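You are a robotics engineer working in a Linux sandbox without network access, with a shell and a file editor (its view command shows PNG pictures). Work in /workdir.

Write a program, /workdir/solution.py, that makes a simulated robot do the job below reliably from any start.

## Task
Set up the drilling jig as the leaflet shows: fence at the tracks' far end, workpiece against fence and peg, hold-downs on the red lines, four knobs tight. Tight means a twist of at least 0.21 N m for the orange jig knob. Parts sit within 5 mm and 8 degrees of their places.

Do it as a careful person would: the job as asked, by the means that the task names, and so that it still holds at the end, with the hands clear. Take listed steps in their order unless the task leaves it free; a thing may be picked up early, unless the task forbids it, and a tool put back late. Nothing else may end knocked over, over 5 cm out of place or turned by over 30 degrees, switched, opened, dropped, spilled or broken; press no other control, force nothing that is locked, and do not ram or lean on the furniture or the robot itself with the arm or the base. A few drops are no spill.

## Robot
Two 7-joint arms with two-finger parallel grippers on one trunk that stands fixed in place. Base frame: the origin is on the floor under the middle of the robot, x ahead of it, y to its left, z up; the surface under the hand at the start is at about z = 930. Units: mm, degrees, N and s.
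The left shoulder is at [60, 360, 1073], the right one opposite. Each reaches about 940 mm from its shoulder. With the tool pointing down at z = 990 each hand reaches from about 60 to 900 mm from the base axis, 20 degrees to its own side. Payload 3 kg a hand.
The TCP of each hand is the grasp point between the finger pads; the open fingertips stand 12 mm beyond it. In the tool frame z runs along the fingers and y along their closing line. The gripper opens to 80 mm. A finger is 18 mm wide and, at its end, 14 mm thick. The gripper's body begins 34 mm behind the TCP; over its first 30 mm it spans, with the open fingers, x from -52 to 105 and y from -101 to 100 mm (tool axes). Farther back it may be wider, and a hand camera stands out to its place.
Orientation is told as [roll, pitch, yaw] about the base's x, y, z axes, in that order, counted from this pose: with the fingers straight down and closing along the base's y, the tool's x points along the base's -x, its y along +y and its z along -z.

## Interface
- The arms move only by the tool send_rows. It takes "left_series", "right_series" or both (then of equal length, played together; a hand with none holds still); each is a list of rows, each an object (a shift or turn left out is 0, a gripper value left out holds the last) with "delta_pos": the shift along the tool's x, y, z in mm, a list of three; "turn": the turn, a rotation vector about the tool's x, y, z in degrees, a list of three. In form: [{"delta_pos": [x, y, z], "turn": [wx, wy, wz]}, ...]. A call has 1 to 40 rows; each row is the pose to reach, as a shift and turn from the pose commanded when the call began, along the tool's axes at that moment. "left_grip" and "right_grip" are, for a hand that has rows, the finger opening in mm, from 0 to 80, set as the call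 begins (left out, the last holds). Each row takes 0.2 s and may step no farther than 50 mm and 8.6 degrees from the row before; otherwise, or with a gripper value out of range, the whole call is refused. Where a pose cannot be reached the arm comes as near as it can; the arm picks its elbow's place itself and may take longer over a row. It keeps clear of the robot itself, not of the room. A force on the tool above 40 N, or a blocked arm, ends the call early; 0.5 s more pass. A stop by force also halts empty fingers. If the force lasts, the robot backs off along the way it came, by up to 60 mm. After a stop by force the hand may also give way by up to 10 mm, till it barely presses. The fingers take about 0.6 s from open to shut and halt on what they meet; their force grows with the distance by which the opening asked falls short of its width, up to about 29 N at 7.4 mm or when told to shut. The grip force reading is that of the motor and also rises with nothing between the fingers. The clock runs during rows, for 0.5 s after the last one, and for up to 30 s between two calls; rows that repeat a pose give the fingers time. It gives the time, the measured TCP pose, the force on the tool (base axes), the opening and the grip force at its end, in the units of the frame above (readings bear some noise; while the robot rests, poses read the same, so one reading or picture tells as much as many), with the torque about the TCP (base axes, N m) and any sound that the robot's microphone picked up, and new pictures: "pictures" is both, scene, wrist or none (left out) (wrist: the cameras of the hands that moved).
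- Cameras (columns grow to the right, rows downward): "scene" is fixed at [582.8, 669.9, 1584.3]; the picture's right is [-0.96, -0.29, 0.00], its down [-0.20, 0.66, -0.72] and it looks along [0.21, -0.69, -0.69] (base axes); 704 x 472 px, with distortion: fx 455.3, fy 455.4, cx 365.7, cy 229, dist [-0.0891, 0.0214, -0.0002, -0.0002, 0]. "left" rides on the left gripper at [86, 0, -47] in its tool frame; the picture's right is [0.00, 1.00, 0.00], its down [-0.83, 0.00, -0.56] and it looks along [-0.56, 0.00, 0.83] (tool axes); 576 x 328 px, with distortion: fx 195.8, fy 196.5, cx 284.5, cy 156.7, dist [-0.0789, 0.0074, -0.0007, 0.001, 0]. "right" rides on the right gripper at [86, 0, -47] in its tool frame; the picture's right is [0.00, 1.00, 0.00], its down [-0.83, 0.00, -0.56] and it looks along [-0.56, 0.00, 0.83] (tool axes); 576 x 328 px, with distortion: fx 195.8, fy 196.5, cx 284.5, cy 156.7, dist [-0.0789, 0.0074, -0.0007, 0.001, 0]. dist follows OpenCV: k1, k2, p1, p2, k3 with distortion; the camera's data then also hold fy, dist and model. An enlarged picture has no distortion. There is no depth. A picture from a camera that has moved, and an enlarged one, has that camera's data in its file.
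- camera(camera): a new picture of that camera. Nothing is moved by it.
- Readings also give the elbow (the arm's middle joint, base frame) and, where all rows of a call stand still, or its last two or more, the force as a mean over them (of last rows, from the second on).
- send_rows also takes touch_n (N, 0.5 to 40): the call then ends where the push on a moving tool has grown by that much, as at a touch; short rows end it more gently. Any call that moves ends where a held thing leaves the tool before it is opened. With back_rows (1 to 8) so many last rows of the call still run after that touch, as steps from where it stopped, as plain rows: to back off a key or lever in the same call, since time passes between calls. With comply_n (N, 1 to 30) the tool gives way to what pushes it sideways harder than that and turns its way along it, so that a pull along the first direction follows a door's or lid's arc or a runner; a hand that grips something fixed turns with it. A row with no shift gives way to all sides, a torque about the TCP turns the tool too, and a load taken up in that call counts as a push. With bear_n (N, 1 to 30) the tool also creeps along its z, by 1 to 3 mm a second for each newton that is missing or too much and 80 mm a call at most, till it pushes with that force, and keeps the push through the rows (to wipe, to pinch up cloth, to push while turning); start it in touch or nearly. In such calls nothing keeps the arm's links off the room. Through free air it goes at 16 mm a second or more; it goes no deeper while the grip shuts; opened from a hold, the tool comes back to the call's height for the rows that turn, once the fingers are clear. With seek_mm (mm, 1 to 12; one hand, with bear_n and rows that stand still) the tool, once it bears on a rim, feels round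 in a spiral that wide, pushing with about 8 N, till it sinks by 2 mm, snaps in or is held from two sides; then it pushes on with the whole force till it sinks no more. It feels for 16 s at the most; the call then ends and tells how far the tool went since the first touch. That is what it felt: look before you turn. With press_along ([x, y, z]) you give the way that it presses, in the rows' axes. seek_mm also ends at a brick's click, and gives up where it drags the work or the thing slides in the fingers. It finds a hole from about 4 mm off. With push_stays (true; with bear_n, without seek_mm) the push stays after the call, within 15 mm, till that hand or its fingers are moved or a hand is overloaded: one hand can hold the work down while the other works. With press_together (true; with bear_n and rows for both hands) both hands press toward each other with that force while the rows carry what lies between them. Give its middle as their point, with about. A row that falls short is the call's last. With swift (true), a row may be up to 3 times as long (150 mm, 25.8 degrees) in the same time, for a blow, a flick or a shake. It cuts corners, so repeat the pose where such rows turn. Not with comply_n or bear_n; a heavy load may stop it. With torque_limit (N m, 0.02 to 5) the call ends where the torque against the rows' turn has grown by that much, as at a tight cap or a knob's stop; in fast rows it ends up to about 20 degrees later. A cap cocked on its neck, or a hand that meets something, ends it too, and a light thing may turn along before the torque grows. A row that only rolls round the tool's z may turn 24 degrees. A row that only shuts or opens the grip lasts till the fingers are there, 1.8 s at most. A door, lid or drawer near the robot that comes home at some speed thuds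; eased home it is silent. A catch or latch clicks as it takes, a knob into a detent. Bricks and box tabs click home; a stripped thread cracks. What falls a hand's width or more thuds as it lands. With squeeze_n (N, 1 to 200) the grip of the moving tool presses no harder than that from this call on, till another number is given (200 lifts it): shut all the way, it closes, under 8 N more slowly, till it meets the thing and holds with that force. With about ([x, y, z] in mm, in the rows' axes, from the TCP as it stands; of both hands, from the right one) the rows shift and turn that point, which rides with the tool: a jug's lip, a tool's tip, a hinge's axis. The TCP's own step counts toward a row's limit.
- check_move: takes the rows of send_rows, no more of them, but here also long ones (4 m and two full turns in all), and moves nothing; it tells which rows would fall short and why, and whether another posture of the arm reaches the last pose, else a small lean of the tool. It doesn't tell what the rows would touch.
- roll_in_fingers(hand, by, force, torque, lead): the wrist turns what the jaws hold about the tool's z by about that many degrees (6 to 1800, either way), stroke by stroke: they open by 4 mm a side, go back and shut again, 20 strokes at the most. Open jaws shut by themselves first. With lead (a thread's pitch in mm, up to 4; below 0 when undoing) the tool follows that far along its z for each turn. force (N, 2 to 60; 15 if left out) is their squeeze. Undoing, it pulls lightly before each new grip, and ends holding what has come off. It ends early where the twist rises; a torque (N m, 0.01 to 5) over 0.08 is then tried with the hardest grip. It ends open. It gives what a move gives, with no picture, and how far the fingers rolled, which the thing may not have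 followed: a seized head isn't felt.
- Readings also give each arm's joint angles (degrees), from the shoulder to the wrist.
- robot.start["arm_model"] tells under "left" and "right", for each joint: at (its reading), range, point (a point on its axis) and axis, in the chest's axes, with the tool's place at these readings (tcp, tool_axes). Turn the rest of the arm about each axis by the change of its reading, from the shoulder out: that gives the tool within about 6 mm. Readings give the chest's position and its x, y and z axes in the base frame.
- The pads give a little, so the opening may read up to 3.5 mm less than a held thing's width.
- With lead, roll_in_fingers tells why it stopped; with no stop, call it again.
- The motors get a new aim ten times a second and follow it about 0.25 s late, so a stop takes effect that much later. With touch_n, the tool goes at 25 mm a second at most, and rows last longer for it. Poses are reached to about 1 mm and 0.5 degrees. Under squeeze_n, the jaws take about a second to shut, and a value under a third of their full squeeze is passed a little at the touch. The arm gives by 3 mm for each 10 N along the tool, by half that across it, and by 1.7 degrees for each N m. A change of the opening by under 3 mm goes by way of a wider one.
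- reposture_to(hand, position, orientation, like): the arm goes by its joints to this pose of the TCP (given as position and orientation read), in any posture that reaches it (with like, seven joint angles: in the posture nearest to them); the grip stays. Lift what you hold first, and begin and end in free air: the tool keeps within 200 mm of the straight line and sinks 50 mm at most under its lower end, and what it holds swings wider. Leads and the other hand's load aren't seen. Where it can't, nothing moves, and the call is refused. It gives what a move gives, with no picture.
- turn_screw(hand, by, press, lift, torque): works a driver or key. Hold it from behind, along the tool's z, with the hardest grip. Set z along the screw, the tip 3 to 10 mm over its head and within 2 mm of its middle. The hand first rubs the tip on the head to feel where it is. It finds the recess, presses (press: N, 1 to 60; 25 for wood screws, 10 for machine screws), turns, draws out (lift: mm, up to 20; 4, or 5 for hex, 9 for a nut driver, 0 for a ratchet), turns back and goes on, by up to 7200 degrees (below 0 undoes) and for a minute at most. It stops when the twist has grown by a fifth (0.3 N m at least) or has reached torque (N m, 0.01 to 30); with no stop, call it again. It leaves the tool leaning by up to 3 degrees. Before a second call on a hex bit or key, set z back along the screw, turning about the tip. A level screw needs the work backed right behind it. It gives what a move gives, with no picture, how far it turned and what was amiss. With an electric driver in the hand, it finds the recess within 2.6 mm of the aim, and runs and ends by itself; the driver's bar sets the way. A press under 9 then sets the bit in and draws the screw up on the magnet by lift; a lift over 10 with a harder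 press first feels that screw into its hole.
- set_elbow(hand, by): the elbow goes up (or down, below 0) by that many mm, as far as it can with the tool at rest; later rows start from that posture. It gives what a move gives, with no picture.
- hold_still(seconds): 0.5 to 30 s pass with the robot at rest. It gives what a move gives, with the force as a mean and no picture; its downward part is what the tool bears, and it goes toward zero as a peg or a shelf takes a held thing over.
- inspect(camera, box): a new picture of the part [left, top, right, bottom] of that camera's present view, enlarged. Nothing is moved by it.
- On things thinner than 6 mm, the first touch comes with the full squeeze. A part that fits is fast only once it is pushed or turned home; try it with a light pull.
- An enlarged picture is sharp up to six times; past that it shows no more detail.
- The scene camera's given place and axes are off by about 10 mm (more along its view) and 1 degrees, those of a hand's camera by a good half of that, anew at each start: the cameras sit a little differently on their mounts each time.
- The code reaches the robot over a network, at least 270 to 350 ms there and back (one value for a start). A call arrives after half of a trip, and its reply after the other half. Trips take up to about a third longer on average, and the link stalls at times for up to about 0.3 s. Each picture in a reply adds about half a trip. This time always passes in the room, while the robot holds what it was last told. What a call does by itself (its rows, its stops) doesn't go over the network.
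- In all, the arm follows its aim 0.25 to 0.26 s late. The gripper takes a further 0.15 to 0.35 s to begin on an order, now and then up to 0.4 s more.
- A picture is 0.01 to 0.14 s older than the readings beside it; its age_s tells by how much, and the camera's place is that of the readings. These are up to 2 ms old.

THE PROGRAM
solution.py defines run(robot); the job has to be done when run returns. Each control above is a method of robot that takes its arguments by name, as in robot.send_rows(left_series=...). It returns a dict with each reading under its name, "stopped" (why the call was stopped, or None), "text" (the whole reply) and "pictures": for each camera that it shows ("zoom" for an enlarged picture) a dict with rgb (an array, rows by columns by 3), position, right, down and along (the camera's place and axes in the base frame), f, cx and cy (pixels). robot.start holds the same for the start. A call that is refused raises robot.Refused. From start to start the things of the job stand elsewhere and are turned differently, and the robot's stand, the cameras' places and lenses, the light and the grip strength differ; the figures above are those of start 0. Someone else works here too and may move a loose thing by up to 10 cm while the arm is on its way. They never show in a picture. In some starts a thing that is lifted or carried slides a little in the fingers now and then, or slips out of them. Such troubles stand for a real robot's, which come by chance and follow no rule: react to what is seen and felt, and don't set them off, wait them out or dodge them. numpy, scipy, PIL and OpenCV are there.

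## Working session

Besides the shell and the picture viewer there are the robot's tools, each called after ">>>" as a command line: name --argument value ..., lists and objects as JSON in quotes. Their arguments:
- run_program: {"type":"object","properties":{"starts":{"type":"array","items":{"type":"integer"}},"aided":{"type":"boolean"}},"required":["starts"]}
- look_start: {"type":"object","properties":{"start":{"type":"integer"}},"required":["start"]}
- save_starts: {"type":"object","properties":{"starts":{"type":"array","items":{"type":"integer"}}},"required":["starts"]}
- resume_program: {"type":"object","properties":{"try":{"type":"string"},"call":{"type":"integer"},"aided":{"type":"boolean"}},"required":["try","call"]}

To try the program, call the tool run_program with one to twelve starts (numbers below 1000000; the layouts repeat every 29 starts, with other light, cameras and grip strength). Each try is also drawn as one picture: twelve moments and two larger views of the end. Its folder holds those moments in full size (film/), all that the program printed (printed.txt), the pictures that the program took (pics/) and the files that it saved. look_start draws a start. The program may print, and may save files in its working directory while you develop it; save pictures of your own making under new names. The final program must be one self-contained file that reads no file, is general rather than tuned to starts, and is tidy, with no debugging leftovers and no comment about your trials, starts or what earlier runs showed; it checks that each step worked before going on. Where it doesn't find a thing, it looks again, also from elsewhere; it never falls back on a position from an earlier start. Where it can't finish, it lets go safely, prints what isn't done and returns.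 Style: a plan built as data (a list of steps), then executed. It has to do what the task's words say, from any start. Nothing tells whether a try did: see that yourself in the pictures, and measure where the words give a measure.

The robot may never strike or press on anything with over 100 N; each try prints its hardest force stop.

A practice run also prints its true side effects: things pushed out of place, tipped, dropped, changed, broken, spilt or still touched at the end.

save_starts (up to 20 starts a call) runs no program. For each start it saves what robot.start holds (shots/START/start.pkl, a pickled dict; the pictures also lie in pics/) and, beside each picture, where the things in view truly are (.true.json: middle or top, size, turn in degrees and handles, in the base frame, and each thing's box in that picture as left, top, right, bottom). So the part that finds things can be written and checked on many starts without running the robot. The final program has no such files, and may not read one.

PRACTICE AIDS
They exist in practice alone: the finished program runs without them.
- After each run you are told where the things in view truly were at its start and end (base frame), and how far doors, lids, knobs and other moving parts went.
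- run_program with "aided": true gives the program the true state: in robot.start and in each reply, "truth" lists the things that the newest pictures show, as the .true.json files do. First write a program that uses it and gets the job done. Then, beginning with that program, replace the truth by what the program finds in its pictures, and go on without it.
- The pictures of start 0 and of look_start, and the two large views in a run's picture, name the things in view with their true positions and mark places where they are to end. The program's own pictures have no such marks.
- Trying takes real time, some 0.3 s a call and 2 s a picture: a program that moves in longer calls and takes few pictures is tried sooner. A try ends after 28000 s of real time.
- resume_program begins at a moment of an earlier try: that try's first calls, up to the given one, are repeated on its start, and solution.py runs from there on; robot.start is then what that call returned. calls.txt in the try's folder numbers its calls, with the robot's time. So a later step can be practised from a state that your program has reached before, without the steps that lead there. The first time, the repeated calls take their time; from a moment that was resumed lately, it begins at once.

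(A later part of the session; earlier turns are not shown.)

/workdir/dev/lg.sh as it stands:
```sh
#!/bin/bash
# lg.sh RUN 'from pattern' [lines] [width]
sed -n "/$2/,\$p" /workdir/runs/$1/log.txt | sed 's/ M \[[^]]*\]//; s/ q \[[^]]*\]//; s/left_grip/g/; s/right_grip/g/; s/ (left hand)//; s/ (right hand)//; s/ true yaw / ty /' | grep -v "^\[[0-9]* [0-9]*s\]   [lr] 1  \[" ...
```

```bash
cd /workdir; cat src/h_skills.py; cat src/b_parts.py
```

```text
# ---------------------------------------------------------------- taking, setting down and pushing

# Where to try next if a part stands on a rim: along the pads, and along their closing line.
NUDGES = [(0, 0), (1.2, 0), (-1.2, 0), (0, 0), (0, 1.2), (0, -1.2), (2.4, 0), (-2.4, 0),
          (1.6, 1.6), (-1.6, -1.6), (1.6, -1.6), (-1.6, 1.6)]


def opening(ground, tool, width):
    """How far the fingers open round a part: less where there is little room."""
    gaps = width + np.linspace(PLAY, LEAST_PLAY, 4)
    return gaps[np.r_[np.isfinite(ground.crowding(np.array([tool] * 3), gaps[:3] + 2)), True].argmax()]


def close_on(hand, tool, width):
    """Lower the open fingers round something and shut them."""
    gap = hand.gap
    if not hand.slide(tool, 4, touch_n=5):
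        hand.settle(tool, 1)
    elif distance(hand.at, tool)[0] > 3.2:
        raise Trouble('the fingers met something on the way down')
    hand.set_fingers(0)
    if abs(hand.gap + 1 - width) > 3.2:
        hand.set_fingers(gap)
        raise Trouble('the fingers did not find the part')


def pick(cell, thing, move):
    hand, tool = cell.last_grip = move.hand, move.start @ move.grip
    cell.go(hand, shift(HOVER * Z) @ tool, opening(cell.ground(thing), tool, move.width))
    cell.confirm(thing, hand)
    close_on(hand, squared_up(thing) @ move.grip, move.width)
    x, _, z, _, pitch, _ = difference(hand.at, squared_up(thing) @ move.grip)
    hand.source = hand.at
    hand.load, hand.held = thing, shift(x, 0, z) @ turn(pitch * Y) @ inverse(move.grip)


def comes_up(hand, touch=9):
    """Lift the load a little; False if something holds it."""
    return not hand.slide(shift(6 * Z) @ hand.aim, 1.5, touch_n=touch)


def release(cell, hand):
    gap = opening(cell.ground(), hand.at, hand.gap + 1)
    hand.load.pose, hand.load.views = hand.at @ hand.held, []
    hand.load = None
    hand.set_fingers(gap)


def line_up(cell, hand, goal, nudge=(0, 0)):
    """Bring the load to a pose in free air, allowing for how it now sits in the fingers."""
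    above = shift(8 * Z) @ goal @ inverse(hand.held)
    if (distance(hand.aim, above) > (20, 12)).any():
        cell.go(hand, hand.within_reach(above))
    cell.check_load(hand)
    tool = goal @ inverse(hand.held)
    tool = shift(nudge[0] * np.cross(tool[:3, 1], Z) + nudge[1] * tool[:3, 1]) @ tool
    if not np.isfinite(cell.ground().crowding(tool[None], np.array([hand.gap]))[0] + hand.strain(shift(-5 * Z) @ tool)):
        raise Trouble(f'the {hand.load.kind} has slid too far in the fingers')
    if hand.slide(tool, 4, touch_n=8):
        raise Trouble(f'something is in the way of the {hand.load.kind}')
    hand.settle(tool)


def lower(hand, depth, touch):
    """Feel the load down by up to depth mm and a little more; gives how much of the depth is left."""
    start = hand.at[2, 3]
    hand.slide(shift(-(depth + 3) * Z) @ hand.aim, 1 if depth < 30 else 1.25, touch_n=touch)
    return hand.at[2, 3] - start + depth


def set_down(cell, hand, goal):
    line_up(cell, hand, shift(4 * Z) @ goal)
    lower(hand, 4, 2.5)
    release(cell, hand)


def put_back(cell, hand):
    """Set the load down where it was taken from; if it is held fast, let go of it."""
    if comes_up(hand):
        tool = squared_up(hand.load) @ inverse(hand.held)
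        if not np.isfinite(hand.costs(cell.ground(), tool[None], hand.gap + LEAST_PLAY)[0]):
            tool = hand.source
        cell.go(hand, hand.within_reach(shift(15 * Z) @ tool))
        lower(hand, 13, 2.5)
    release(cell, hand)


def take(cell, thing, seats, regrips, guess):
    """Look closely at a thing from where a guessed move would take it, then plan again and grip it; gives the move."""
    cell.last_grip = guess.hand, guess.start @ guess.grip
    if not cell.relocate(thing, *cell.last_grip):
        raise Trouble(f'the {thing.kind} is no longer where it lay')
    move = first_possible(cell, moves(cell, thing, seats, regrips))
    pick(cell, thing, move)
    return move


def set_aside(cell, thing):
    """Put a loose thing down in the clear beside the table; False if there is no way to."""
    grips = handling(thing.kind)
    poses = grips.lay_bys(cell.board[1], cell.ground(thing), thing.middle)

    def seats(ground):
        return poses, grips.efforts(cell.hands.values(), ground, poses) + lean_of(np.array(poses))[:, None, None] / 20

    for guess in moves(cell, thing, seats, 0)[:1] if poses else []:
        move = take(cell, thing, seats, 0, guess)
        if not comes_up(move.hand):
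            raise Trouble(f'the {thing.kind} does not come up')
        set_down(cell, move.hand, move.goal)
        return True
    return False


def slip_over(cell, hand, goal, rise, touch):
    """Lower the load into or over its place, feeling round if it stands on a rim."""
    gripped = hand.held
    for tried, nudge in enumerate(NUDGES):
        hand.held = gripped
        line_up(cell, hand, shift(rise * Z) @ goal, nudge)
        left = lower(hand, rise, touch)
        if left < (5 if tried else 2.5):
            return
        hand.slide(shift((rise - left + 2) * Z) @ hand.aim, 4)
    raise Trouble(f'the {hand.load.kind} does not go down into its place')


def pusher(cell, thing, point, way, travel, twists=range(0, 360, 90)):
    """The hand and the pose in which its shut fingertips meet a thing over a point at its foot; None without room."""
    ground, aside, top = cell.ground(thing), np.cross(Z, way), apply(thing.pose, thing.shape.corners)[:, 2].max()
    tools, rises = [], []
    for twist, forward, sideways, rise in grid(twists, (0, 10, 20, 30, 40), span(30, 15), (2.6, 7, 12)):
        tool = turn(sideways * way - forward * aside) @ turn((heading(way) + twist) * Z) @ DOWN
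        tool[2, 3] = point[2] + rise - apply(tool, FINGERS)[:, 2].min()
        tips = apply(tool, FINGERS)
        tips = tips[tips[:, 2] < top]
        if len(tips):
            lead = tips[tips @ way > (tips @ way).max() - 1.5]
            tools.append(shift((point - lead.mean(0) + way / 2) * (1, 1, 0)) @ tool)
            rises.append(lead[:, 2].min() - point[2])
    tools, options = np.array(tools), []
    path = np.array([shift(along * way) @ tools for along in np.linspace(-9, travel + 2, 6)])
    for hand in cell.hands.values():
        costs = hand.costs(ground, path, 0).max(0) + hand.costs(cell.ground(), path[0], 0) / 4 + np.array(rises) / 3
        options.append((costs.min() + 2 * hand.parked, hand, tools[costs.argmin()]))
    cost, hand, tool = min(options, key=lambda option: option[0])
    return (hand, tool) if np.isfinite(cost) else None


def push(cell, thing, point, way, travel, to_stop=False, twists=range(0, 360, 90)):
    """Push a thing by travel mm, or a little farther to a stop; True if it was felt to stop."""
    hand, tool = pusher(cell, thing, point, way, travel, twists) or (None, None)
    if hand is None:
        raise Trouble(f'there is no room to push the {thing.kind}')
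    start = shift(-9 * way) @ tool
    cell.go(hand, hand.within_reach(shift(12 * Z) @ start), 0)
    if hand.slide(start, 3, touch_n=4):
        raise Trouble('the fingers met something on the way down')
    hand.settle(start, 1.2)
    stopped = (hand.slide(shift((travel - 4) * way) @ tool, 4, touch_n=8)
               or hand.slide(shift((travel + 3 * to_stop) * way) @ tool, .5, touch_n=3 if to_stop else 6))
    thing.pose, thing.views = shift(max((place_of(hand.at) - place_of(tool)) @ way, 0) * way) @ thing.pose, []
    hand.slide(shift(4 * (Z - way)) @ hand.aim, 3)
    return stopped


def make_room(cell, thing):
    """Push a thing that the fingers can't get round to where they can; False if there is no way."""
    ground = cell.ground(thing)
    points = apply(thing.pose, thing.shape.edges[:, 0])
    middle, along = points.mean(0), heading(np.linalg.svd((points - points.mean(0))[:, :2], full_matrices=False)[2][0])
    for travel, angle in grid((30, 45, 70, 100), (0, 180, 90, 270)):
        way, aside = turn((along + angle) * Z)[:3, :2].T
        free = ground.above(points + np.linspace(4, travel, 12)[:, None, None] * way, -1).min() > -2
        if free and can_be_taken(cell, thing, ground, shift(travel * way) @ thing.pose):
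            back = ((points - middle) @ way)[abs((points - middle) @ aside) < 10].min()
            point = np.r_[(middle + back * way)[:2], points[:, 2].min()]
            if pusher(cell, thing, point, way, travel):
                push(cell, thing, point, way, travel)
                return True
    return False


# ---------------------------------------------------------------- turning

def wind(hand, axis, degrees, step, lead=0, **options):
    """Turn the hand clockwise round an upright axis, sinking by lead mm a turn; True if a torque ended it."""
    angles = np.linspace(0, degrees, int(np.ceil(abs(degrees) / step)) + 1)
    poses = [shift(-lead * angle / 360 * Z) @ turn(-angle * Z, axis) @ hand.aim for angle in angles]
    return hand.follow(poses, swift=step > 8, **options)


class Strokes:
    """A hand on a knob. It turns the knob any distance by taking new grips within the stroke that the arm allows."""
    WIDTH = 30.8
    OPEN = WIDTH + PLAY

    def __init__(self, hand, knob, seat, tool, stroke, into):
        self.hand, self.knob, self.seat, self.stroke = hand, knob, seat, stroke
        self.start = heading(tool[:, 1]) + into
        angles = np.r_[0:-into:-15, -into:stroke - into + 1:15]
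        if not hand.can_follow([turn(-angle * Z, place_of(knob.pose)) @ tool for angle in angles]):
            raise Trouble(f'the {hand.name} hand cannot turn the knob from there')
        close_on(hand, tool, self.WIDTH)

    @property
    def angle(self):
        """How far into its stroke the hand is."""
        return (self.start - heading(self.hand.aim[:, 1]) + 45) % 360 - 45

    def turn(self, degrees, step=17, **options):
        """Turn the knob clockwise, step degrees a row; True if a torque ended it."""
        hand, knob, way = self.hand, self.knob, np.sign(degrees)
        while way * degrees > 1:
            spent = way * (self.stroke * (way > 0) - self.angle) < 5
            if spent:
                wind(hand, place_of(knob.pose), -way * self.stroke, 24, gap=self.OPEN)
            before, lead = self.angle, PITCH * (way < 0 or knob.pose[2, 3] > self.seat)
            stopped = wind(hand, place_of(knob.pose), np.clip(degrees, -before, self.stroke - before), step, lead,
                           gap=0 if spent else None, **options)
            turned = self.angle - before
            knob.pose = shift(-lead * turned / 360 * Z) @ knob.pose @ turn(-turned * Z)
            degrees -= turned
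            if hand.gap < self.WIDTH - 5:
                raise Trouble('the knob is not between the fingers')
            if stopped:
                return True
        return False

    def draw(self, offset):
        """Slide the knob, with its bolt and what that carries, as far as it goes freely."""
        before = place_of(self.hand.aim)
        self.hand.slide(shift(offset) @ self.hand.aim, .5, touch_n=4)
        self.knob.pose = shift((place_of(self.hand.aim) - before) * (1, 1, 0)) @ self.knob.pose


# ---------------------------------------------------------------- the jig's measures
# The table's frame lies in the middle of its top, x along the tracks toward their far end.
# A part's frame lies in the middle of its foot, z up as it stands in the jig.

# A material's hues (red against green, green against blue) beside the table top's: from, to, width.
HUES = dict(blue=((-.22, -.38), (-.8, -1.1), .2), orange=((.47, .36), (.72, 1.1), .11), red=((.55, .08), (.8, .2), .14),
            cherry=((.28, .14), (.37, .22), .07), walnut=((.15, .03), (.22, .09), .05),
            steel=((-.075, -.125), (-.035, -.11), .035))
TONES = [None, *HUES]
BENCH, BOARD, TRACK_FLOOR = -48, -36, -10.5
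TRACK_Y, TRACK_ENTRY, TRACK_END, RED_LINE = 100, -120, 97.5, 20
PEG_HOLE, PEG_DEPTH = (48, 73.3), 20
BOLT_LENGTH, BOLT_HEAD, PITCH, CLAMP_HEIGHT = 49, 12, 1.25, 32
FAR_END = TRACK_END - BOLT_HEAD


def table_shape():
    shape = Shape(pitch=6).prism(rectangle(-120, 120, -150, 150), BOARD, 0)
    shape.ring(circle(8.4, *PEG_HOLE, 12), 0, Z, rim=0)
    for y in (TRACK_Y, -TRACK_Y):
        shape.stripe((TRACK_ENTRY + 2, y, 0), (TRACK_END - 2, y, 0), 13, 'blue')
        for side in (1, -1):
            shape.stripe((RED_LINE, y + side * 15, .2), (RED_LINE, y + side * 47, .2), 1.28, 'red')
            shape.line((TRACK_END, y + side * 7, 0), (TRACK_END, y + side * 13, 0), Z, X, tone='blue')
    return shape


def knob_shape():
    star = circle(lambda a: 15.6 - 1.75 * np.cos(6 * a), corners=72)
    cores = [star[np.add.outer([k, k + 24, k + 48], [-3, -1, 1, 3]).ravel()] for k in (6, 18)]
    shape = Shape('orange', 3, .1).prism(star, 8.5, 21.9, cores).prism(circle(10), 0, 8.5)
    return shape.ring(circle(4.7, corners=12), 21.9, Z, rim=0).ring(circle(4.4, corners=12), 0, -Z, rim=0)


def bolt_shape():
    head = np.array([(12, -6.6), (12, 6.6), (9.1, 9.5), (-9.1, 9.5), (-12, 6.6), (-12, -6.6), (-9.1, -9.5), (9.1, -9.5)])
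    shape = Shape(None, 2.5, .15).prism(head, 0, 5.9).prism(circle(3.88, corners=16), 5.9, BOLT_LENGTH - 1, lid=False)
    return shape.ring(circle(3.15, corners=16), BOLT_LENGTH + .1, Z)


def hold_down_shape():
    shape = Shape('blue', 3, .1).prism(rectangle(-32, 49.8, -12, 12), 19.8, 31.7)
    shape.prism(rectangle(-32, -20.3, -12, 12), .2, 19.8)
    return shape.ring(circle(5.05, corners=12), 31.7, Z, rim=0).ring(circle(5.05, corners=12), 19.8, -Z, rim=0)


def fence_shape():
    shape = Shape('walnut', 6, .3).prism(rectangle(-25, 25, -140, 140), 0, 32)
    for y, (z, face) in itertools.product((TRACK_Y, -TRACK_Y), ((32, Z), (0, -Z))):
        shape.ring(circle(5.2, 0, y, 12), z, face, rim=0)
    return shape


def table_markings():
    """The table's sides, tracks and red lines, which have the colours of parts."""
    shape = Shape()
    for side in (1, -1):
        shape.block(rectangle(-120, 120, side * 150 - .5, side * 150 + .5), BOARD, 0)
        shape.block(rectangle(side * 120 - .5, side * 120 + .5, -150, 150), BOARD, 0)
        shape.block(rectangle(TRACK_ENTRY, TRACK_END, side * TRACK_Y - 13, side * TRACK_Y + 13), -1, 0)
        shape.block(rectangle(RED_LINE - 1.3, RED_LINE + 1.3, side * TRACK_Y - 48, side * TRACK_Y + 48), -1, 0)
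    return shape


TABLE, MARKINGS = table_shape(), table_markings()


@dataclass
class Kind:
    shape: Shape
    tone: str
    count: int
    rests: list         # (how it can lie, the yaws worth trying)
    leanings: list      # the same for when it has fallen against something
    doubt: float = .12  # how much better a leaning pose must fit than a flat one

    @property
    def size(self):
        return np.linalg.norm(np.ptp(self.shape.corners, axis=0))


def lying(axis, angles, period, step):
    return [(turn(angle * axis), np.arange(0, period, step)) for angle in angles]


KINDS = dict(
    fence=Kind(fence_shape(), 'walnut', 1, lying(X, [0], 180, 3), lying(Y, (20, 40, 65), 360, 3) + lying(X, (7, 14), 360, 3)),
    work=Kind(Shape('cherry', 5, .4).prism(rectangle(-28, 28, -65, 65), 0, 20), 'cherry', 1, lying(X, [0], 180, 5),
              lying(Y, (20, 40, 65), 360, 5) + lying(X, (12, 25), 360, 5)),
    hold=Kind(hold_down_shape(), 'blue', 2,
              lying(Y, (25, 12, 0, -16, -90), 360, 10) + lying(X, (30, -30, 60, -60, 90, -90, 180), 360, 10),
              lying(Y, (50, -50, 90), 360, 10) + lying(X, (135, -135), 360, 10), .02),
    knob=Kind(knob_shape(), 'orange', 4, lying(Y, (0, 180), 60, 12) + lying(Y, (56, 90), 360, 12), lying(Y, (25, 125, 155), 360, 12)),
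    peg=Kind(Shape('red', 2.5, .4).prism(circle(8), 0, 45), 'red', 1, lying(Y, [0], 1, 1) + lying(Y, [90], 180, 10),
             lying(Y, (35, 65), 360, 10)),
    bolt=Kind(bolt_shape(), 'steel', 4, lying(X, [0], 180, 12) + lying(X, [98], 360, 9) + lying(Y, [101], 360, 9),
              lying(X, (30, 65, 130), 360, 9)))


@functools.lru_cache(32)
def gripper_shape(gap):
    shape = Shape().block(rectangle(-30, 30, -101, 101), -100, -34)
    for side in (1, -1):
        for x, y0, y1, z0, z1 in ((10, 0, 15, -8, 12.5), (11, 3, 21, -21, -8), (12, 0, 28, -34, -21)):
            shape.block(rectangle(-x, x, *sorted(side * (gap / 2 + np.array([y0, y1])))), z0, z1)
    return shape
```

```bash
cd /workdir; dev/lg.sh 025_start117 'STEP 14 ' 70 200; ls runs/025_start117 runs/025_start117/film; cat dev/rp.py
```

```text
[627 1207s] === STEP 14 right hold-down
[629 1212s]   r 9 {'g': 80.0} [712.9, -143.8, 1072.3] [-0.2, 14.9, 149.6] F [-1.0, 0.0, -0.2] g 80.1  
[631 1212s] refit 631 [709.6 -61.  959.9] yaw -0.3 tilt 0.1 ERR [-0.4  0.  -0.1] ty -90.0 tilt 0
[631 1212s] measure True bolt 630 0.72 [ 728.3 -160.8  991.2] yaw 139.6 tilt 0.0 ERR [-1.7  0.2 -0.8] ty -90.0 tilt 0 rel [ 19.26 -99.69 -10.62]
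[633 1217s]   r 12 {'g': 80.0} [797.4, -302.3, 1016.6] [0.0, 14.6, 84.3] F [0.4, -0.5, -0.6] g 80.1  
[634 1217s] locate hold [634] 0.69 [ 791.  -325.   949.9] yaw 54.3 tilt 15.7 ERR [-0.   0.   0.9] ty -126.0 tilt 16
[634 1217s] locate hold [634, 57] 0.64 [ 790.9 -324.9  949.5] yaw 54.3 tilt 15.6 ERR [-0.1  0.1  0.5] ty -126.0 tilt 16
[634 1217s] relocate True hold 0.69 [ 790.9 -324.9  949.5] yaw 54.3 tilt 15.6 ERR [-0.1  0.1  0.5] ty -126.0 tilt 16
[635 1217s] PICK hold right cost 1.8 lean 6>10 final True tcp [-24.52   0.    28.75]
[637 1225s]   r 8 {'g': 36.0} [772.9, -347.6, 1000.4] [0.2, 5.5, 54.2] F [0.5, -0.5, 0.5] g 36.2  
[638 1225s] confirm hold [ 791.2 -324.8  949.5] yaw 54.3 tilt 15.6 ERR [0.2 0.2 0.5] ty -126.0 tilt 16
[639 1228s]   r 8 {'touch_n': 5} [773.5, -347.6, 969.7] [0.2, 5.6, 54.3] F [-0.7, 0.1, 0.2] g 36.2  
[642 1232s]   r 1 {'g': 0.0} [774.8, -348.3, 970.5] [0.2, 5.5, 54.3] F [-0.5, 0.4, -0.1] g 23.5  
[643 1234s]   r 5 {'touch_n': 9} [774.9, -347.2, 976.3] [0.2, 5.6, 54.3] F [0.1, 0.4, -1.1] g 23.5  
[645 1237s]   r 10  [728.8, -185.0, 1037.5] [0.2, -10.1, 89.4] F [-0.4, 0.4, -0.6] g 0.0 stopped in row 10: the held thing left the tool 
[645 1237s] TROUBLE the hold slipped out of the fingers
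[646 1239s]   r 1 {'g': 13.0} [728.9, -185.1, 1037.5] [0.2, -10.1, 89.4] F [0.3, -0.3, 0.2] g 13.2  
[646 1239s] released
[648 1240s]   r 2  [728.2, -184.8, 1057.3] [0.2, -10.1, 89.4] F [0.1, 0.4, -0.6] g 13.2  
[649 1244s]   r 11 {'g': 80.0} [712.2, -135.2, 1067.8] [0.1, 15.1, 149.7] F [0.2, -0.9, 0.9] g 80.4  
[651 1244s] refit 651 [709.9 -60.8 959.9] yaw -0.3 tilt 0.1 ERR [-0.1  0.2 -0.1] ty -90.0 tilt 0
[653 1254s]   r 32 {'g': 80.0} [735.3, -174.2, 1068.1] [0.1, 15.1, -60.1] F [-0.2, -0.1, 0.5] g 80.4  
[655 1254s] refit 655 [709.9 -60.7 959.9] yaw -0.3 tilt 0.1 ERR [-0.1  0.3 -0.1] ty -90.0 tilt 0
[655 1254s] measure False hold [] 0.05 [ 729.3 -151.4  993.7] yaw 89.5 tilt 0.0 ERR [ 14.3 149.6  35.7] ty 108.0 tilt 180 rel [ 19.9  -99.55  -0.  ]
[655 1254s] TROUBLE it is not where it was put
[657 1264s]   r 36 {'g': 80.0} [750.1, -90.2, 1117.5] [0.1, 25.0, 179.8] F [-0.2, 0.3, 0.6] g 80.4  
[659 1264s] locate hold [659] 0.75 [ 714.  -301.3  957.4] yaw -72.4 tilt 180.0 ERR [-1.  -0.3 -0.6] ty 108.0 tilt 180
[661 1269s]   r 6 {'g': 80.0} [707.3, -153.4, 1073.5] [-0.1, 15.2, 179.8] F [0.0, -0.4, -0.7] g 80.4  
[663 1269s] refit 663 [710.9 -60.6 959.9] yaw -0.3 tilt 0.1 ERR [ 0.9  0.4 -0.1] ty -90.0 tilt 0
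[663 1269s] measure True bolt 662 0.67 [ 729.  -161.1  991.2] yaw 138.7 tilt 0.0 ERR [-1.  -0.1 -0.8] ty -90.0 tilt 0 rel [  18.73 -100.43  -10.61]
[665 1276s]   r 8 {'g': 80.0} [697.3, -284.1, 1026.8] [0.1, 15.1, 149.8] F [-0.3, 0.5, 0.4] g 80.4  
[666 1276s] locate hold [666] 0.63 [ 714.5 -300.4  958.7] yaw -72.3 tilt 179.2 ERR [-0.5  0.6  0.7] ty 108.0 tilt 180
[666 1276s] locate hold [666, 659] 0.67 [ 714.4 -300.4  958.4] yaw -72.5 tilt 179.8 ERR [-0.6  0.6  0.4] ty 108.0 tilt 180
[666 1276s] relocate True hold 0.63 [ 714.4 -300.4  958.4] yaw -72.5 tilt 179.8 ERR [-0.6  0.6  0.4] ty 108.0 tilt 180
[666 1276s] TROUBLE there is no hold that can be taken
[668 1286s]   l 4  [399.4, 420.0, 1120.0] [0.2, 0.0, -0.1] F [0.0, -0.2, 0.5] g 0.0  
[670 1292s]   r 24  [400.0, -421.1, 1119.7] [0.2, 0.1, 0.1] F [-0.2, 1.0, -0.3] g 80.4  
[671 1294s]    set_elbow right [400.2, -420.8, 1119.7] [-61.3, -294.3, 1371.3] [-22, -39, 10, 147, 7, 72, -16] None
[673 1296s]    reposture_to left [400.3, 420.4, 1120.2] [-70.9, 332.1, 1371.6] [-11, -39, 1, 147, 0, 71, -11] None
[675 1298s]    reposture_to right [399.6, -420.0, 1120.0] [-71.7, -336.9, 1368.3] [-10, -39, 0, 147, 0, 72, -10] None
[677 1306s]   l 27 {'g': 80.0} [552.2, -19.7, 1124.1] [2.2, 24.8, -174.8] F [0.5, -0.2, 0.2] g 79.9  
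[678 1306s] table [709.8 -62.  959.9] yaw -0.5 tilt 0.0 ERR [-0.2 -1.  -0.1] ty -90.0 tilt 0
[680 1311s]   l 10 {'g': 80.0} [707.5, -152.2, 1076.2] [0.2, 15.0, 154.6] F [-0.4, 0.1, 0.5] g 79.9  
[682 1311s] refit 682 [710.6 -61.1 959.9] yaw -0.5 tilt 0.0 ERR [ 0.6 -0.1 -0.1] ty -90.0 tilt 0
[682 1311s] measure True bolt 681 0.69 [ 729.  -161.2  991.3] yaw 156.1 tilt 0.1 ERR [-1.  -0.2 -0.7] ty -90.0 tilt 0 rel [ 19.25 -99.89 -10.61]
[682 1311s] TROUBLE there is no hold that can be taken
[684 1318s]   l 4 {'g': 80.0} [709.0, -149.7, 1076.1] [0.2, 15.0, 154.7] F [0.3, -0.3, -0.3] g 79.9  
[686 1318s] refit 686 [710.4 -60.9 959.9] yaw -0.4 tilt 0.0 ERR [ 0.4  0.1 -0.1] ty -90.0 tilt 0
[686 1318s] measure True bolt 685 0.72 [ 729.  -160.9  991.3] yaw -173.3 tilt 0.1 ERR [-1.   0.1 -0.7] ty -90.0 tilt 0 rel [ 19.32 -99.86 -10.61]
[686 1318s] TROUBLE there is no hold that can be taken
[688 1330s]   l 31  [400.0, 419.3, 1119.6] [-0.1, -0.2, 0.1] F [0.0, 0.1, -0.8] g 79.9  
[690 1332s]   r 4  [400.4, -420.9, 1120.1] [0.1, 0.1, -0.3] F [-0.3, 0.2, 0.2] g 80.4  
[692 1334s]    reposture_to left [399.5, 419.9, 1120.5] [-72.9, 338.3, 1370.0] [-10, -39, 0, 147, 0, 71, -10] None
[694 1336s]    reposture_to right [400.1, -419.9, 1120.0] [-71.5, -337.6, 1369.8] [-10, -39, 0, 147, 0, 72, -10] None
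[696 1343s]   l 27 {'g': 80.0} [551.2, -20.8, 1120.9] [2.2, 24.7, -175.0] F [-0.1, 1.0, 0.1] g 79.9  
[697 1343s] table [709.9 -61.5 959.9] yaw -0.5 tilt 0.0 ERR [-0.1 -0.5 -0.1] ty -90.0 tilt 0
[699 1349s]   l 10 {'g': 80.0} [709.0, -150.6, 1072.0] [-0.2, 14.8, 154.8] F [0.2, 0.5, -0.1] g 79.9  
[701 1349s] refit 701 [710.4 -60.9 959.9] yaw -0.4 tilt 0.0 ERR [ 0.4  0.1 -0.1] ty -90.0 tilt 0
[701 1349s] measure True bolt 700 0.71 [ 728.9 -161.   991.3] yaw -162.0 tilt 0.1 ERR [-1.1  0.  -0.7] ty -90.0 tilt 0 rel [ 19.24 -99.98 -10.61]
[701 1349s] TROUBLE there is no hold that can be taken
[703 1356s]   l 4 {'g': 80.0} [709.0, -150.7, 1072.0] [-0.1, 14.8, 154.8] F [0.0, -1.0, -0.6] g 79.9  
[705 1356s] refit 705 [710.3 -61.2 959.9] yaw -0.4 tilt 0.0 ERR [ 0.3 -0.2 -0.1] ty -90.0 tilt 0
[705 1356s] measure True bolt 704 0.71 [ 728.9 -161.2  991.3] yaw -161.0 tilt 0.1 ERR [-1.1 -0.2 -0.7] ty -90.0 tilt 0 rel [ 19.34 -99.83 -10.61]
[705 1356s] TROUBLE there is no hold that can be taken
[707 1369s]   l 31  [399.3, 419.7, 1118.8] [0.3, 0.1, 0.1] F [-0.2, -0.4, 0.5] g 79.9  
[709 1371s]   r 4  [400.3, -421.0, 1119.9] [0.1, 0.1, 0.2] F [0.2, -0.2, 1.2] g 80.4  
[711 1373s]    reposture_to left [400.3, 419.9, 1119.8] [-72.7, 335.7, 1373.3] [-10, -39, 0, 147, 0, 71, -10] None
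[713 1375s]    reposture_to right [399.8, -420.1, 1119.9] [-70.8, -339.0, 1371.2] [-10, -39, 0, 147, 0, 72, -10] None
[715 1382s]   l 27 {'g': 80.0} [550.6, -20.8, 1122.9] [2.1, 24.7, -175.1] F [0.1, -0.5, -0.3] g 79.9  
[716 1382s] table [709.8 -61.6 959.9] yaw -0.4 tilt 0.0 ERR [-0.2 -0.6 -0.1] ty -90.0 tilt 0
runs/025_start117:
calls.txt
film
film.png
log.txt
pics
printed.txt
replies.pkl
solution.py
state0.pkl
state1.pkl
state10.pkl
state11.pkl
state12.pkl
state13.pkl
state14.pkl
state2.pkl
state3.pkl
state4.pkl
state5.pkl
state6.pkl
state7.pkl
state8.pkl
state9.pkl

runs/025_start117/film:
00_0s.png
01_53s.png
02_90s.png
03_153s.png
04_215s.png
05_341s.png
06_481s.png
07_702s.png
08_823s.png
09_1015s.png
10_1190s.png
11_1434s.png
"""Offline access to a recorded run."""
import sys,glob,pickle,os,numpy as np
from PIL import Image
src=''.join(open(f).read() for f in sorted(glob.glob('/workdir/src/[a-z]_*.py')))+open('/workdir/dev/hooks.py').read()
open('/workdir/dev/_all.py','w').write(src)
exec(compile(src,'/workdir/dev/_all.py','exec'))
class Run:
    class Refused(Exception): pass
    def __init__(s,name):
        s.dir=f'/workdir/runs/{name}'; f=open(s.dir+'/replies.pkl','rb'); s.calls=[]
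        while True:
            try: s.calls.append(pickle.load(f))
            except EOFError: break
        s.start=s.calls[0][2]; s.n0=s.start.get('n0',0); z=sorted(glob.glob(s.dir+'/pics/*_zoom.png'),key=lambda f:int(os.path.basename(f).split('_')[0]))
        ins=[i for i,c in enumerate(s.calls) if c[0]=='inspect' and not isinstance(c[2],str)]
        s.files=dict(zip(ins,z)) if not s.n0 else dict(zip(ins[::-1],z[::-1])); s.n=s.n0; s.clock=0; s.truth=[]; s.quiet=False
    def reply(s,n):
        i=n-s.n0; name,k,r=s.calls[i]
        if i in s.files: r=dict(r,pictures=dict(zoom=dict(r['pictures']['zoom'],rgb=np.array(Image.open(s.files[i]).convert('RGB')))))
        return name,k,r
    def rgb(s,n): return s.reply(n)[2]['pictures']['zoom']['rgb']
    def truth_at(s,n):
        for i in range(n-s.n0,-1,-1):
            r=s.calls[i][2]
            if isinstance(r,dict) and 'truth' in r: return r['truth']['things'] if isinstance(r['truth'],dict) else r['truth']
        return []
    def view(s,n,cell):
        name,k,r=s.reply(n); h=[h for h in cell.hands.values() if h.name==k['camera']][0]
        for i in range(n-s.n0,-1,-1):
            if isinstance(s.calls[i][2],dict) and h.name+'_position' in s.calls[i][2]: h.read(s.calls[i][2]); break
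        v=View(r['pictures']['zoom'],h); v.n=n; v.rgb=r['pictures']['zoom']['rgb']; v.box=k['box']; s.truth=s.truth_at(n); return v
    def say(s,*a):
        if not s.quiet: print(f'[{s.n}]',*a)
    def __getattr__(s,name):
        if name.startswith('__'): raise AttributeError(name)
        def call(**k):
            s.n+=1; nm,kk,r=s.reply(s.n); assert nm==name,(s.n,nm,name)
            if isinstance(r,str): raise s.Refused(r)
            s.truth=s.truth_at(s.n); return r
        return call
def use(name,state=None):
    global R
    R=Run(name)
    if state is None: return R
    cell,R.n=restore(R,f'{R.dir}/{state}.pkl'); return R,cell
def draw(v,items,k=1,others=(),text=''):
    im=cv2.resize((v.light-12).astype(np.uint8),None,fx=k,fy=k,interpolation=cv2.INTER_CUBIC)
    for sh,p in items:
        o=v.outline(sh,p,others)
        for u,w,t in zip(o.pixels,o.weight,o.tones): cv2.circle(im,tuple((((u+.5)*k-.5)*16).round().astype(int).tolist()),16,(0,255,0) if t else (255,255,0),-1,cv2.LINE_AA,4)
    cv2.putText(im,text,(4,16),0,.55,(255,0,255),2)
    return im
def mont(ims,cols,out='/workdir/pics/a.png',k=1):
    ims=[cv2.resize(i,None,fx=k,fy=k,interpolation=cv2.INTER_AREA) if k!=1 else i for i in ims]
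    w=max(i.shape[1] for i in ims); h=max(i.shape[0] for i in ims); M=np.zeros((h*((len(ims)+cols-1)//cols),w*cols,3),np.uint8)
    for j,i in enumerate(ims): M[j//cols*h:j//cols*h+i.shape[0],j%cols*w:j%cols*w+i.shape[1]]=i if i.ndim==3 else i[...,None]
    Image.fromarray(M).save(out)
if __name__=='__main__':
    r=Run(sys.argv[1]); ims=[]
    for n in sys.argv[3:]:
        im=r.rgb(int(n)).copy(); cv2.putText(im,n,(4,16),0,.6,(255,0,255),2); ims.append(im)
    mont(ims,int(sys.argv[2]),k=1 if int(sys.argv[2])<3 else .8)
```

```bash
cd /workdir/dev; python3 rp.py 025_start117 2 659 666; cat ../src/d_room.py ../src/e_hand.py
```

```text
# ---------------------------------------------------------------- room for the hand

def skin(block, step):
    """Points on the faces of a box."""
    low, high = block.min(0), block.max(0)
    points = grid(*(np.linspace(a, b, int(np.ceil((b - a) / step)) + 1) for a, b in zip(low, high)))
    return points[((points == low) | (points == high)).any(1)]


FINGERS = np.concatenate([skin(block, 8) for block in gripper_shape(0).blocks[1:]])
FINGER_SIDES = np.repeat([1, -1], len(FINGERS) // 2)
BODY = np.concatenate([skin(np.array(box, float), step) for box, step in (
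    ([(-28, -101, -94), (28, 101, -34)], 15), ([(-52, -17, -82), (-30, 17, -46)], 17),
    ([(30, -16, -71), (97, 16, -39)], 17), ([(97, -16, -75), (111, 16, -56)], 17),
    ([(-45, -45, -207), (45, 45, -100)], 30))])


def finger_points(tools, gaps):
    return apply(tools, FINGERS) + (np.multiply.outer(gaps, FINGER_SIDES) / 2)[..., None] * tools[..., None, :3, 1]


def board_shape():
    """The parts board with its two holders, in the table's frame."""
    shape = Shape().block(rectangle(-150, 210, -375, 375), BENCH, BOARD)
    shape.block(rectangle(70, 110, 275, 315), BOARD, BOARD + 14)
    return shape.block(rectangle(50, 170, -218, -201), BOARD, BOARD + 21)


def bounds(table):
    """Where the hand must not go: the leaflet behind the board and the bench's ends."""
    ends = Shape().block(rectangle(-300, 400, 625, 900), BENCH, 250).block(rectangle(-300, 400, -900, -625), BENCH, 250)
    leaflet = Shape().block(rectangle(0, 200, -380, 400), 0, 330)
    return [(ends, table), (leaflet, table @ shift(238, 0, BENCH) @ turn(20 * Y))]


def on_bench(point):
    return point[0] < 232 and abs(point[1]) < 615


class Ground:
    """The height of everything on the bench, in cells of 1 mm of the base frame."""
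    CORNER, SIZE = np.array([300, -760]), np.array([880, 1520])

    def __init__(self, base, pieces):
        self.heights = {0: np.broadcast_to(base, self.SIZE).astype(np.float32, order='C')}
        for shape, pose in pieces:
            for block, planes in zip(shape.blocks, shape.planes):
                self.add(self.cells(apply(pose, block)), planes[:, :3] @ pose[:3, :3].T, planes[:, 3], place_of(pose))

    def cells(self, points):
        return np.clip(np.rint(points[..., :2] - self.CORNER).astype(int), 0, self.SIZE - 1)

    def add(self, cells, normals, limits, origin):
        (x0, y0), (x1, y1) = cells.min(0), cells.max(0) + 1
        x, y = np.ogrid[x0:x1, y0:y1]
        top, bottom = np.inf, -np.inf
        for nx, ny, nz, limit in np.unique(np.c_[normals, limits + normals @ origin], axis=0):
            z = (limit - nx * (x + self.CORNER[0]) - ny * (y + self.CORNER[1])) / (nz if abs(nz) > 1e-6 else 1e-6)
            top, bottom = (np.minimum(top, z), bottom) if nz >= -1e-6 else (top, np.maximum(bottom, z))
        patch = self.heights[0][x0:x1, y0:y1]
        np.maximum(patch, top, out=patch, where=top >= bottom)

    def grown(self, reach):
        """The highest ground within reach mm of each cell; for a negative reach the lowest."""
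        if reach not in self.heights:
            kernel = cv2.getStructuringElement(cv2.MORPH_RECT if reach % 2 == 0 else cv2.MORPH_CROSS, (3, 3))
            spread = cv2.dilate if reach > 0 else cv2.erode
            self.heights[reach] = spread(self.grown(reach - np.sign(reach)), kernel)
        return self.heights[reach]

    def above(self, points, reach=0):
        """How high points are over the ground within reach mm of them."""
        cells = self.cells(points)
        return points[..., 2] - self.grown(reach)[cells[..., 0], cells[..., 1]]

    def levels(self, centre, radius):
        """The heights of the larger flat surfaces round a place."""
        near = centre + grid(span(radius, 3), span(radius, 3), [0])
        heights, counts = np.unique((near[:, 2] - self.above(near)).round(1), return_counts=True)
        return heights[counts >= min(.08 * len(near), counts.max())][:3]

    def gap(self, shape, pose):
        """How far a shape floats over the ground or, below 0, is sunk into it."""
        points = apply(pose, shape.edges[:, 0])
        return max(self.above(points, 3).min(), 0) + min(self.above(points, -3).min(), 0)

    def hit(self, eye, ray, height):
        """Where a ray from the eye first comes within that height of the ground."""
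        points = eye + np.outer(np.arange(30, 700, 2), unit(ray))
        low = self.above(points, -2) < height
        return points[low.argmax()] if low.any() else None

    def crowding(self, tools, gaps):
        """What open-fingered tool poses cost for lack of room; infinite where the hand would touch."""
        costs = np.full(len(tools), np.inf)
        rough = np.flatnonzero(self.above(apply(tools, np.r_[FINGERS[::12], BODY[::12]])).min(-1) > 0)
        for rows in np.array_split(rough, len(rough) // 400 + 1):
            fingers, body = finger_points(tools[rows], gaps[rows]), apply(tools[rows], BODY)
            fits, roomy = ((self.above(fingers, side).min(-1) > low) & (self.above(body, side + 3).min(-1) > low + 3)
                           for side, low in ((2, 1), (7, 2.2)))
            costs[rows] = np.where(roomy, 0, np.where(fits, 4, np.inf))
        return costs


# ---------------------------------------------------------------- moving

DOWN = np.diag([-1., 1, -1, 1])     # the tool with its fingers straight down, closing along the base's y
WIDE_OPEN = 80
FULL_REACH = 711                    # from the shoulder to the wrist, short of a straight elbow
UPPER_ARM, FOREARM = 327, 393
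CRANK = np.radians(12.1)            # the forearm's axis points so far under the line from elbow to wrist
CEILING = 1135                      # the hand stays under what hangs over the bench


def tool_pose(settings):
    """The tool's pose from its place, its twist about the vertical and its lean toward x and y."""
    x, y, z, twist, lean_x, lean_y = settings
    return shift(x, y, z) @ turn((lean_y, -lean_x, 0)) @ turn(twist * Z) @ DOWN


def between(a, b, mm, degrees):
    """Even steps from pose a to pose b, without a."""
    step = difference(a, b)
    count = int(max(distance(a, b) / (mm, degrees))) + 1
    return [moved(a, step * (k + 1) / count) for k in range(count)]


class Hand:
    """One arm with its gripper and camera. aim is the pose last commanded, at the one last read."""

    def __init__(self, robot, name, side):
        self.robot, self.name, self.side = robot, name, side
        self.shoulder = np.array([60, 360 * side, 1073])
        self.rest = tool_pose((400, 420 * side, 1120, 0, 0, 0))
        self.lens = {key: robot.start['pictures'][name][key] for key in ('f', 'cx', 'cy', 'dist')}
        self.mount, self.cast = MOUNT, np.float32([.1, .12])
        self.load = self.held = None        # the thing in the fingers, and its pose in the tool's frame
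        self.source = None                  # the tool's pose when it took that thing
        self.read(robot.start)
        self.aim = self.at

    def read(self, reply):
        position, angles, self.gap, self.force, self.moment, self.elbow = (
            np.array(reply[f'{self.name}_{key}'], float)[()]
            for key in ('position', 'orientation', 'finger_gap', 'force', 'moment', 'elbow'))
        self.at = shift(position) @ turn(Rotation.from_euler('xyz', angles, degrees=True).as_rotvec(degrees=True)) @ DOWN

    @property
    def parked(self):
        return distance(self.aim, self.rest)[0] < 30

    def posture(self, tools):
        """For tool poses, with the elbow up: the wrist's place from the shoulder and its roll, bend and spin."""
        axis = tools[..., :3, 2]
        wrist = arm = place_of(tools) - 207 * axis - self.shoulder
        for _ in range(2):
            reach, aside = np.linalg.norm(wrist, axis=-1, keepdims=True), unit(np.cross(Z, wrist))
            dip = np.arccos(np.clip((reach ** 2 + FOREARM ** 2 - UPPER_ARM ** 2) / (2 * FOREARM * reach), -1, 1)) + CRANK
            forearm = np.cos(dip) * unit(wrist) + np.sin(dip) * np.cross(aside, unit(wrist))
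            out = unit(forearm - dot(forearm, axis)[..., None] * axis)
            wrist = arm - 88 * out
        roll, bend, spin = np.degrees([np.arctan2(dot(axis, aside), dot(axis, np.cross(aside, forearm))),
                                       np.arccos(np.clip(dot(forearm, axis), -1, 1)),
                                       np.arctan2(-dot(out, tools[..., :3, 1]), -dot(out, tools[..., :3, 0]))])
        return wrist, roll, bend, wrap(spin + 45 * self.side)

    def settings(self, tool):
        """The reverse of tool_pose, with the twist that the wrist can take."""
        wrist, _, _, spin = self.posture(tool)
        near = heading(wrist) - 45 * self.side + spin
        twist = np.degrees(np.arctan2(-tool[1, 0] - tool[0, 1], tool[1, 1] - tool[0, 0]))
        return np.r_[place_of(tool), near + wrap(twist - near), unit(tool[:2, 2]) * lean_of(tool)]

    def strain(self, tools):
        """What tool poses cost the arm; infinite where it can't take them, or would meet the other, parked one."""
        costs, down = np.full(tools.shape[:-2], np.inf), tools[..., 2, 2] < -.4
        tools = tools[down]
        wrist, roll, bend, spin = self.posture(tools)
        reach, other = np.linalg.norm(wrist, axis=-1), place_of(self.rest)[:2] * (1, -1)
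        apart = np.linalg.norm(np.array([place_of(tools), wrist + self.shoulder])[..., :2] - other, axis=-1).min(0)
        able = (reach <= FULL_REACH) & (bend > 22) & (abs(roll) < 110) & (abs(spin) < 153 - .15 * abs(roll)) & (apart > 290)
        costs[down] = np.where(able, (lean_of(tools) / 20) ** 2 + (roll / 40) ** 2 + (35 / np.maximum(bend, 1)) ** 4
                               + (spin / 130) ** 4 + np.maximum(reach - 700, 0) / 5, np.inf)
        return costs

    def costs(self, ground, tools, gaps):
        """Strain and crowding together."""
        costs = self.strain(tools)
        able = np.isfinite(costs)
        able[able] = ground.above(self.posture(tools[able])[0] + self.shoulder, 14) > 68
        costs[~able] = np.inf
        costs[able] += ground.crowding(tools[able], np.broadcast_to(gaps, able.shape)[able])
        return costs

    def within_reach(self, tool):
        """The pose drawn toward the shoulder as far as needed."""
        for _ in range(4):
            wrist = self.posture(tool)[0]
            tool = shift(-unit(wrist * (1, 1, 0)) * max(np.linalg.norm(wrist) - FULL_REACH - 1, 0)) @ tool
        return tool

    def sweep(self, a, b, mm, degrees):
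        """Reachable poses from settings a to settings b, without a."""
        count = int(max(np.linalg.norm((b - a).reshape(2, 3), axis=1) / (mm, degrees))) + 1
        return [self.within_reach(tool_pose(settings)) for settings in np.linspace(a, b, count + 1)[1:]]

    def rows(self, poses):
        """The poses as steps from the aim, with turns that run on past half a circle."""
        rows, turned = [], np.zeros(3)
        for pose in poses:
            step, vector = difference(self.aim, pose).reshape(2, 3)
            turned = min(vector, vector - 360 * unit(vector), key=lambda option: np.linalg.norm(option - turned))
            rows.append(dict(delta_pos=step.tolist(), turn=turned.tolist()))
        return {f'{self.name}_series': rows}

    def can_follow(self, poses):
        """Ask the robot whether the arm gets through these poses."""
        try:
            return 'fall short' not in self.robot.check_move(**self.rows(poses[::-len(poses) // 40][::-1]))['text']
        except self.robot.Refused:
            return True

    def can_visit(self, *poses):
        stops = [self.settings(pose) for pose in (self.aim, *poses)]
        return self.can_follow([pose for a, b in zip(stops, stops[1:]) for pose in self.sweep(a, b, 100, 25)])

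    def follow(self, poses, gap=None, **options):
        """Send the poses as rows; True if a touch or a torque ended the move."""
        if gap is not None:
            options[f'{self.name}_grip'] = float(min(gap, WIDE_OPEN))
        for first in range(0, len(poses), 40):
            reply = self.robot.send_rows(**self.rows(poses[first:first + 40]), **options)
            self.read(reply)
            stop, last = reply['stopped'], poses[first:first + 40][-1]
            missed = (distance(last, self.at) > (15, 6)).any()
            self.aim = self.at if stop or missed or 'out of reach' in reply['text'] else last
            if self.load and self.gap < 3:
                raise Trouble(f'the {self.load.kind} slipped out of the fingers')
            if stop and 'asked' in stop:
                return True
            if stop or missed:
                raise Trouble(f'the {self.name} hand did not get there: {stop or "out of reach"}')
        return False

    def slide(self, goal, mm=20, **options):
        """Go straight, at mm a row."""
        return self.follow(between(self.aim, goal, mm, 8), **options)

    def settle(self, goal, tolerance=.7):
        """Take up what the joints' friction leaves of a move."""
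        points = apply(self.held, self.load.shape.corners) if self.load else grid((-15, 15), (-15, 15), [0])
        for _ in range(3):
            if np.linalg.norm(apply(self.at, points) - apply(goal, points), axis=1).max() < tolerance:
                break
            if np.linalg.norm(self.force) > 10:
                raise Trouble(f'something is in the way of the {self.name} hand')
            self.follow(between(self.aim, moved(self.aim, .7 * difference(self.at, goal)), 2, 1))
        self.aim = self.at

    def raise_elbow(self):
        """The elbow drifts sideways with each move, which costs the wrist its range."""
        aside = unit(np.cross(Z, self.posture(self.at)[0]))
        if abs((self.elbow - self.shoulder) @ aside) > 55:
            self.read(self.robot.set_elbow(hand=self.name, by=200))
            self.aim = self.at

    def swing(self, ground, goal):
        """Rise, and go by the joints to high over a pose. That undoes a wound-up wrist or shoulder."""
        near = np.linspace(place_of(self.aim), place_of(goal), 8)[:, None] + grid(span(120, 10), span(120, 10), [0])
        height = min((near[..., 2] - ground.above(near)).max(), CEILING - 90) + 130
        start = self.settings(self.aim)
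        with contextlib.suppress(Trouble):
            self.follow(self.sweep(start, np.maximum(start, np.r_[start[:2], height, start[3:]]), 20, 8))
        over = self.within_reach(shift(max(height - goal[2, 3], 0) * Z) @ goal)
        wrist, roll, bend, spin = self.posture(over)
        self.read(self.robot.reposture_to(
            hand=self.name, position=place_of(over).tolist(),
            orientation=Rotation.from_matrix((over @ DOWN)[:3, :3]).as_euler('xyz', degrees=True).tolist(),
            like=np.r_[-self.side * heading(wrist), 0, 0, 110, -self.side * roll, bend, self.side * spin - 45].tolist()))
        self.aim = self.at

    def set_fingers(self, gap):
        self.follow([self.aim], gap)

    def headroom(self, ground, tools, *gaps):
        """How high the hand and its load are over the ground near them."""
        points = [apply(tools, BODY), *(finger_points(tools, np.full(len(tools), gap)) for gap in gaps)]
        if self.load:
            points.append(apply(tools @ self.held, self.load.shape.edges[::2, 0]))
        return ground.above(np.concatenate(points, 1), 12).min(1)

    def route(self, ground, goal, gap):
        """Up, across as low as is safe, and down; gives the way up and the rest."""
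        start, end = self.settings(self.aim), self.settings(goal)
        way = np.array([self.aim, *self.sweep(start, end, 35, 7.5)])
        for _ in range(2):
            need = maximum_filter1d(way[:, 2, 3] + 12 - self.headroom(ground, way, self.gap, gap), 3)
            need = np.minimum(np.maximum.accumulate(need), np.maximum.accumulate(need[::-1])[::-1])
            lifts = np.maximum(np.minimum(need, CEILING) - way[:, 2, 3], 0)
            way = np.array([self.within_reach(shift(lift * Z) @ tool) for lift, tool in zip(lifts, way)])
        across = [pose for a, b in zip(way, way[1:]) for pose in between(a, b, 48, 8.4)]
        up, down = self.sweep(start, self.settings(way[0]), 18, 8), self.sweep(self.settings(way[-1]), end, 18, 8)
        return up, up[-1:] + across + across[-1:] * (len(down) > 1) + down

    def travel(self, ground, goal, gap=None):
        """Go to a pose over whatever lies between, by the joints if the arm can't follow the plain way."""
        for detour in (goal, tool_pose(self.settings(self.aim) * (1, 1, 1, 0, 0, 0)), goal, None):
            up, rest = self.route(ground, goal, self.gap if gap is None else gap)
            if self.can_follow(up + rest):
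                break
            if detour is None:
                raise Trouble(f'the {self.name} hand cannot get there')
            with contextlib.suppress(self.robot.Refused):
                self.swing(ground, detour)
        if gap is not None and abs(gap - self.gap) > 3 and up[-1][2, 3] > self.aim[2, 3] + 3:
            self.follow(up)
            up = []
        self.follow(up + rest, gap)
        self.raise_elbow()

    def look(self, point=None, size=None):
        """The camera's whole picture, or size mm of it round a point."""
        whole = np.array([576, 328])
        box = np.r_[0, 0, whole]
        if point is not None:
            seen = apply(inverse(self.at @ self.mount), point[None])[0]
            flat = seen[:2] / max(seen[2], 20)
            square = min(flat @ flat, 3)
            bent = flat * (1 + self.lens['dist'][0] * square + self.lens['dist'][1] * square ** 2)
            half = np.clip(size * self.lens['f'] / max(seen[2], 20) * np.hypot(1, flat[1]) / whole[1], .17, 1) * whole / 2
            centre = np.clip(self.lens['f'] * bent + (self.lens['cx'], self.lens['cy']), half, whole - half)
            box = np.r_[centre - half, centre + half]
        return View(self.robot.inspect(camera=self.name, box=box.round().astype(int).tolist())['pictures']['zoom'], self)
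```

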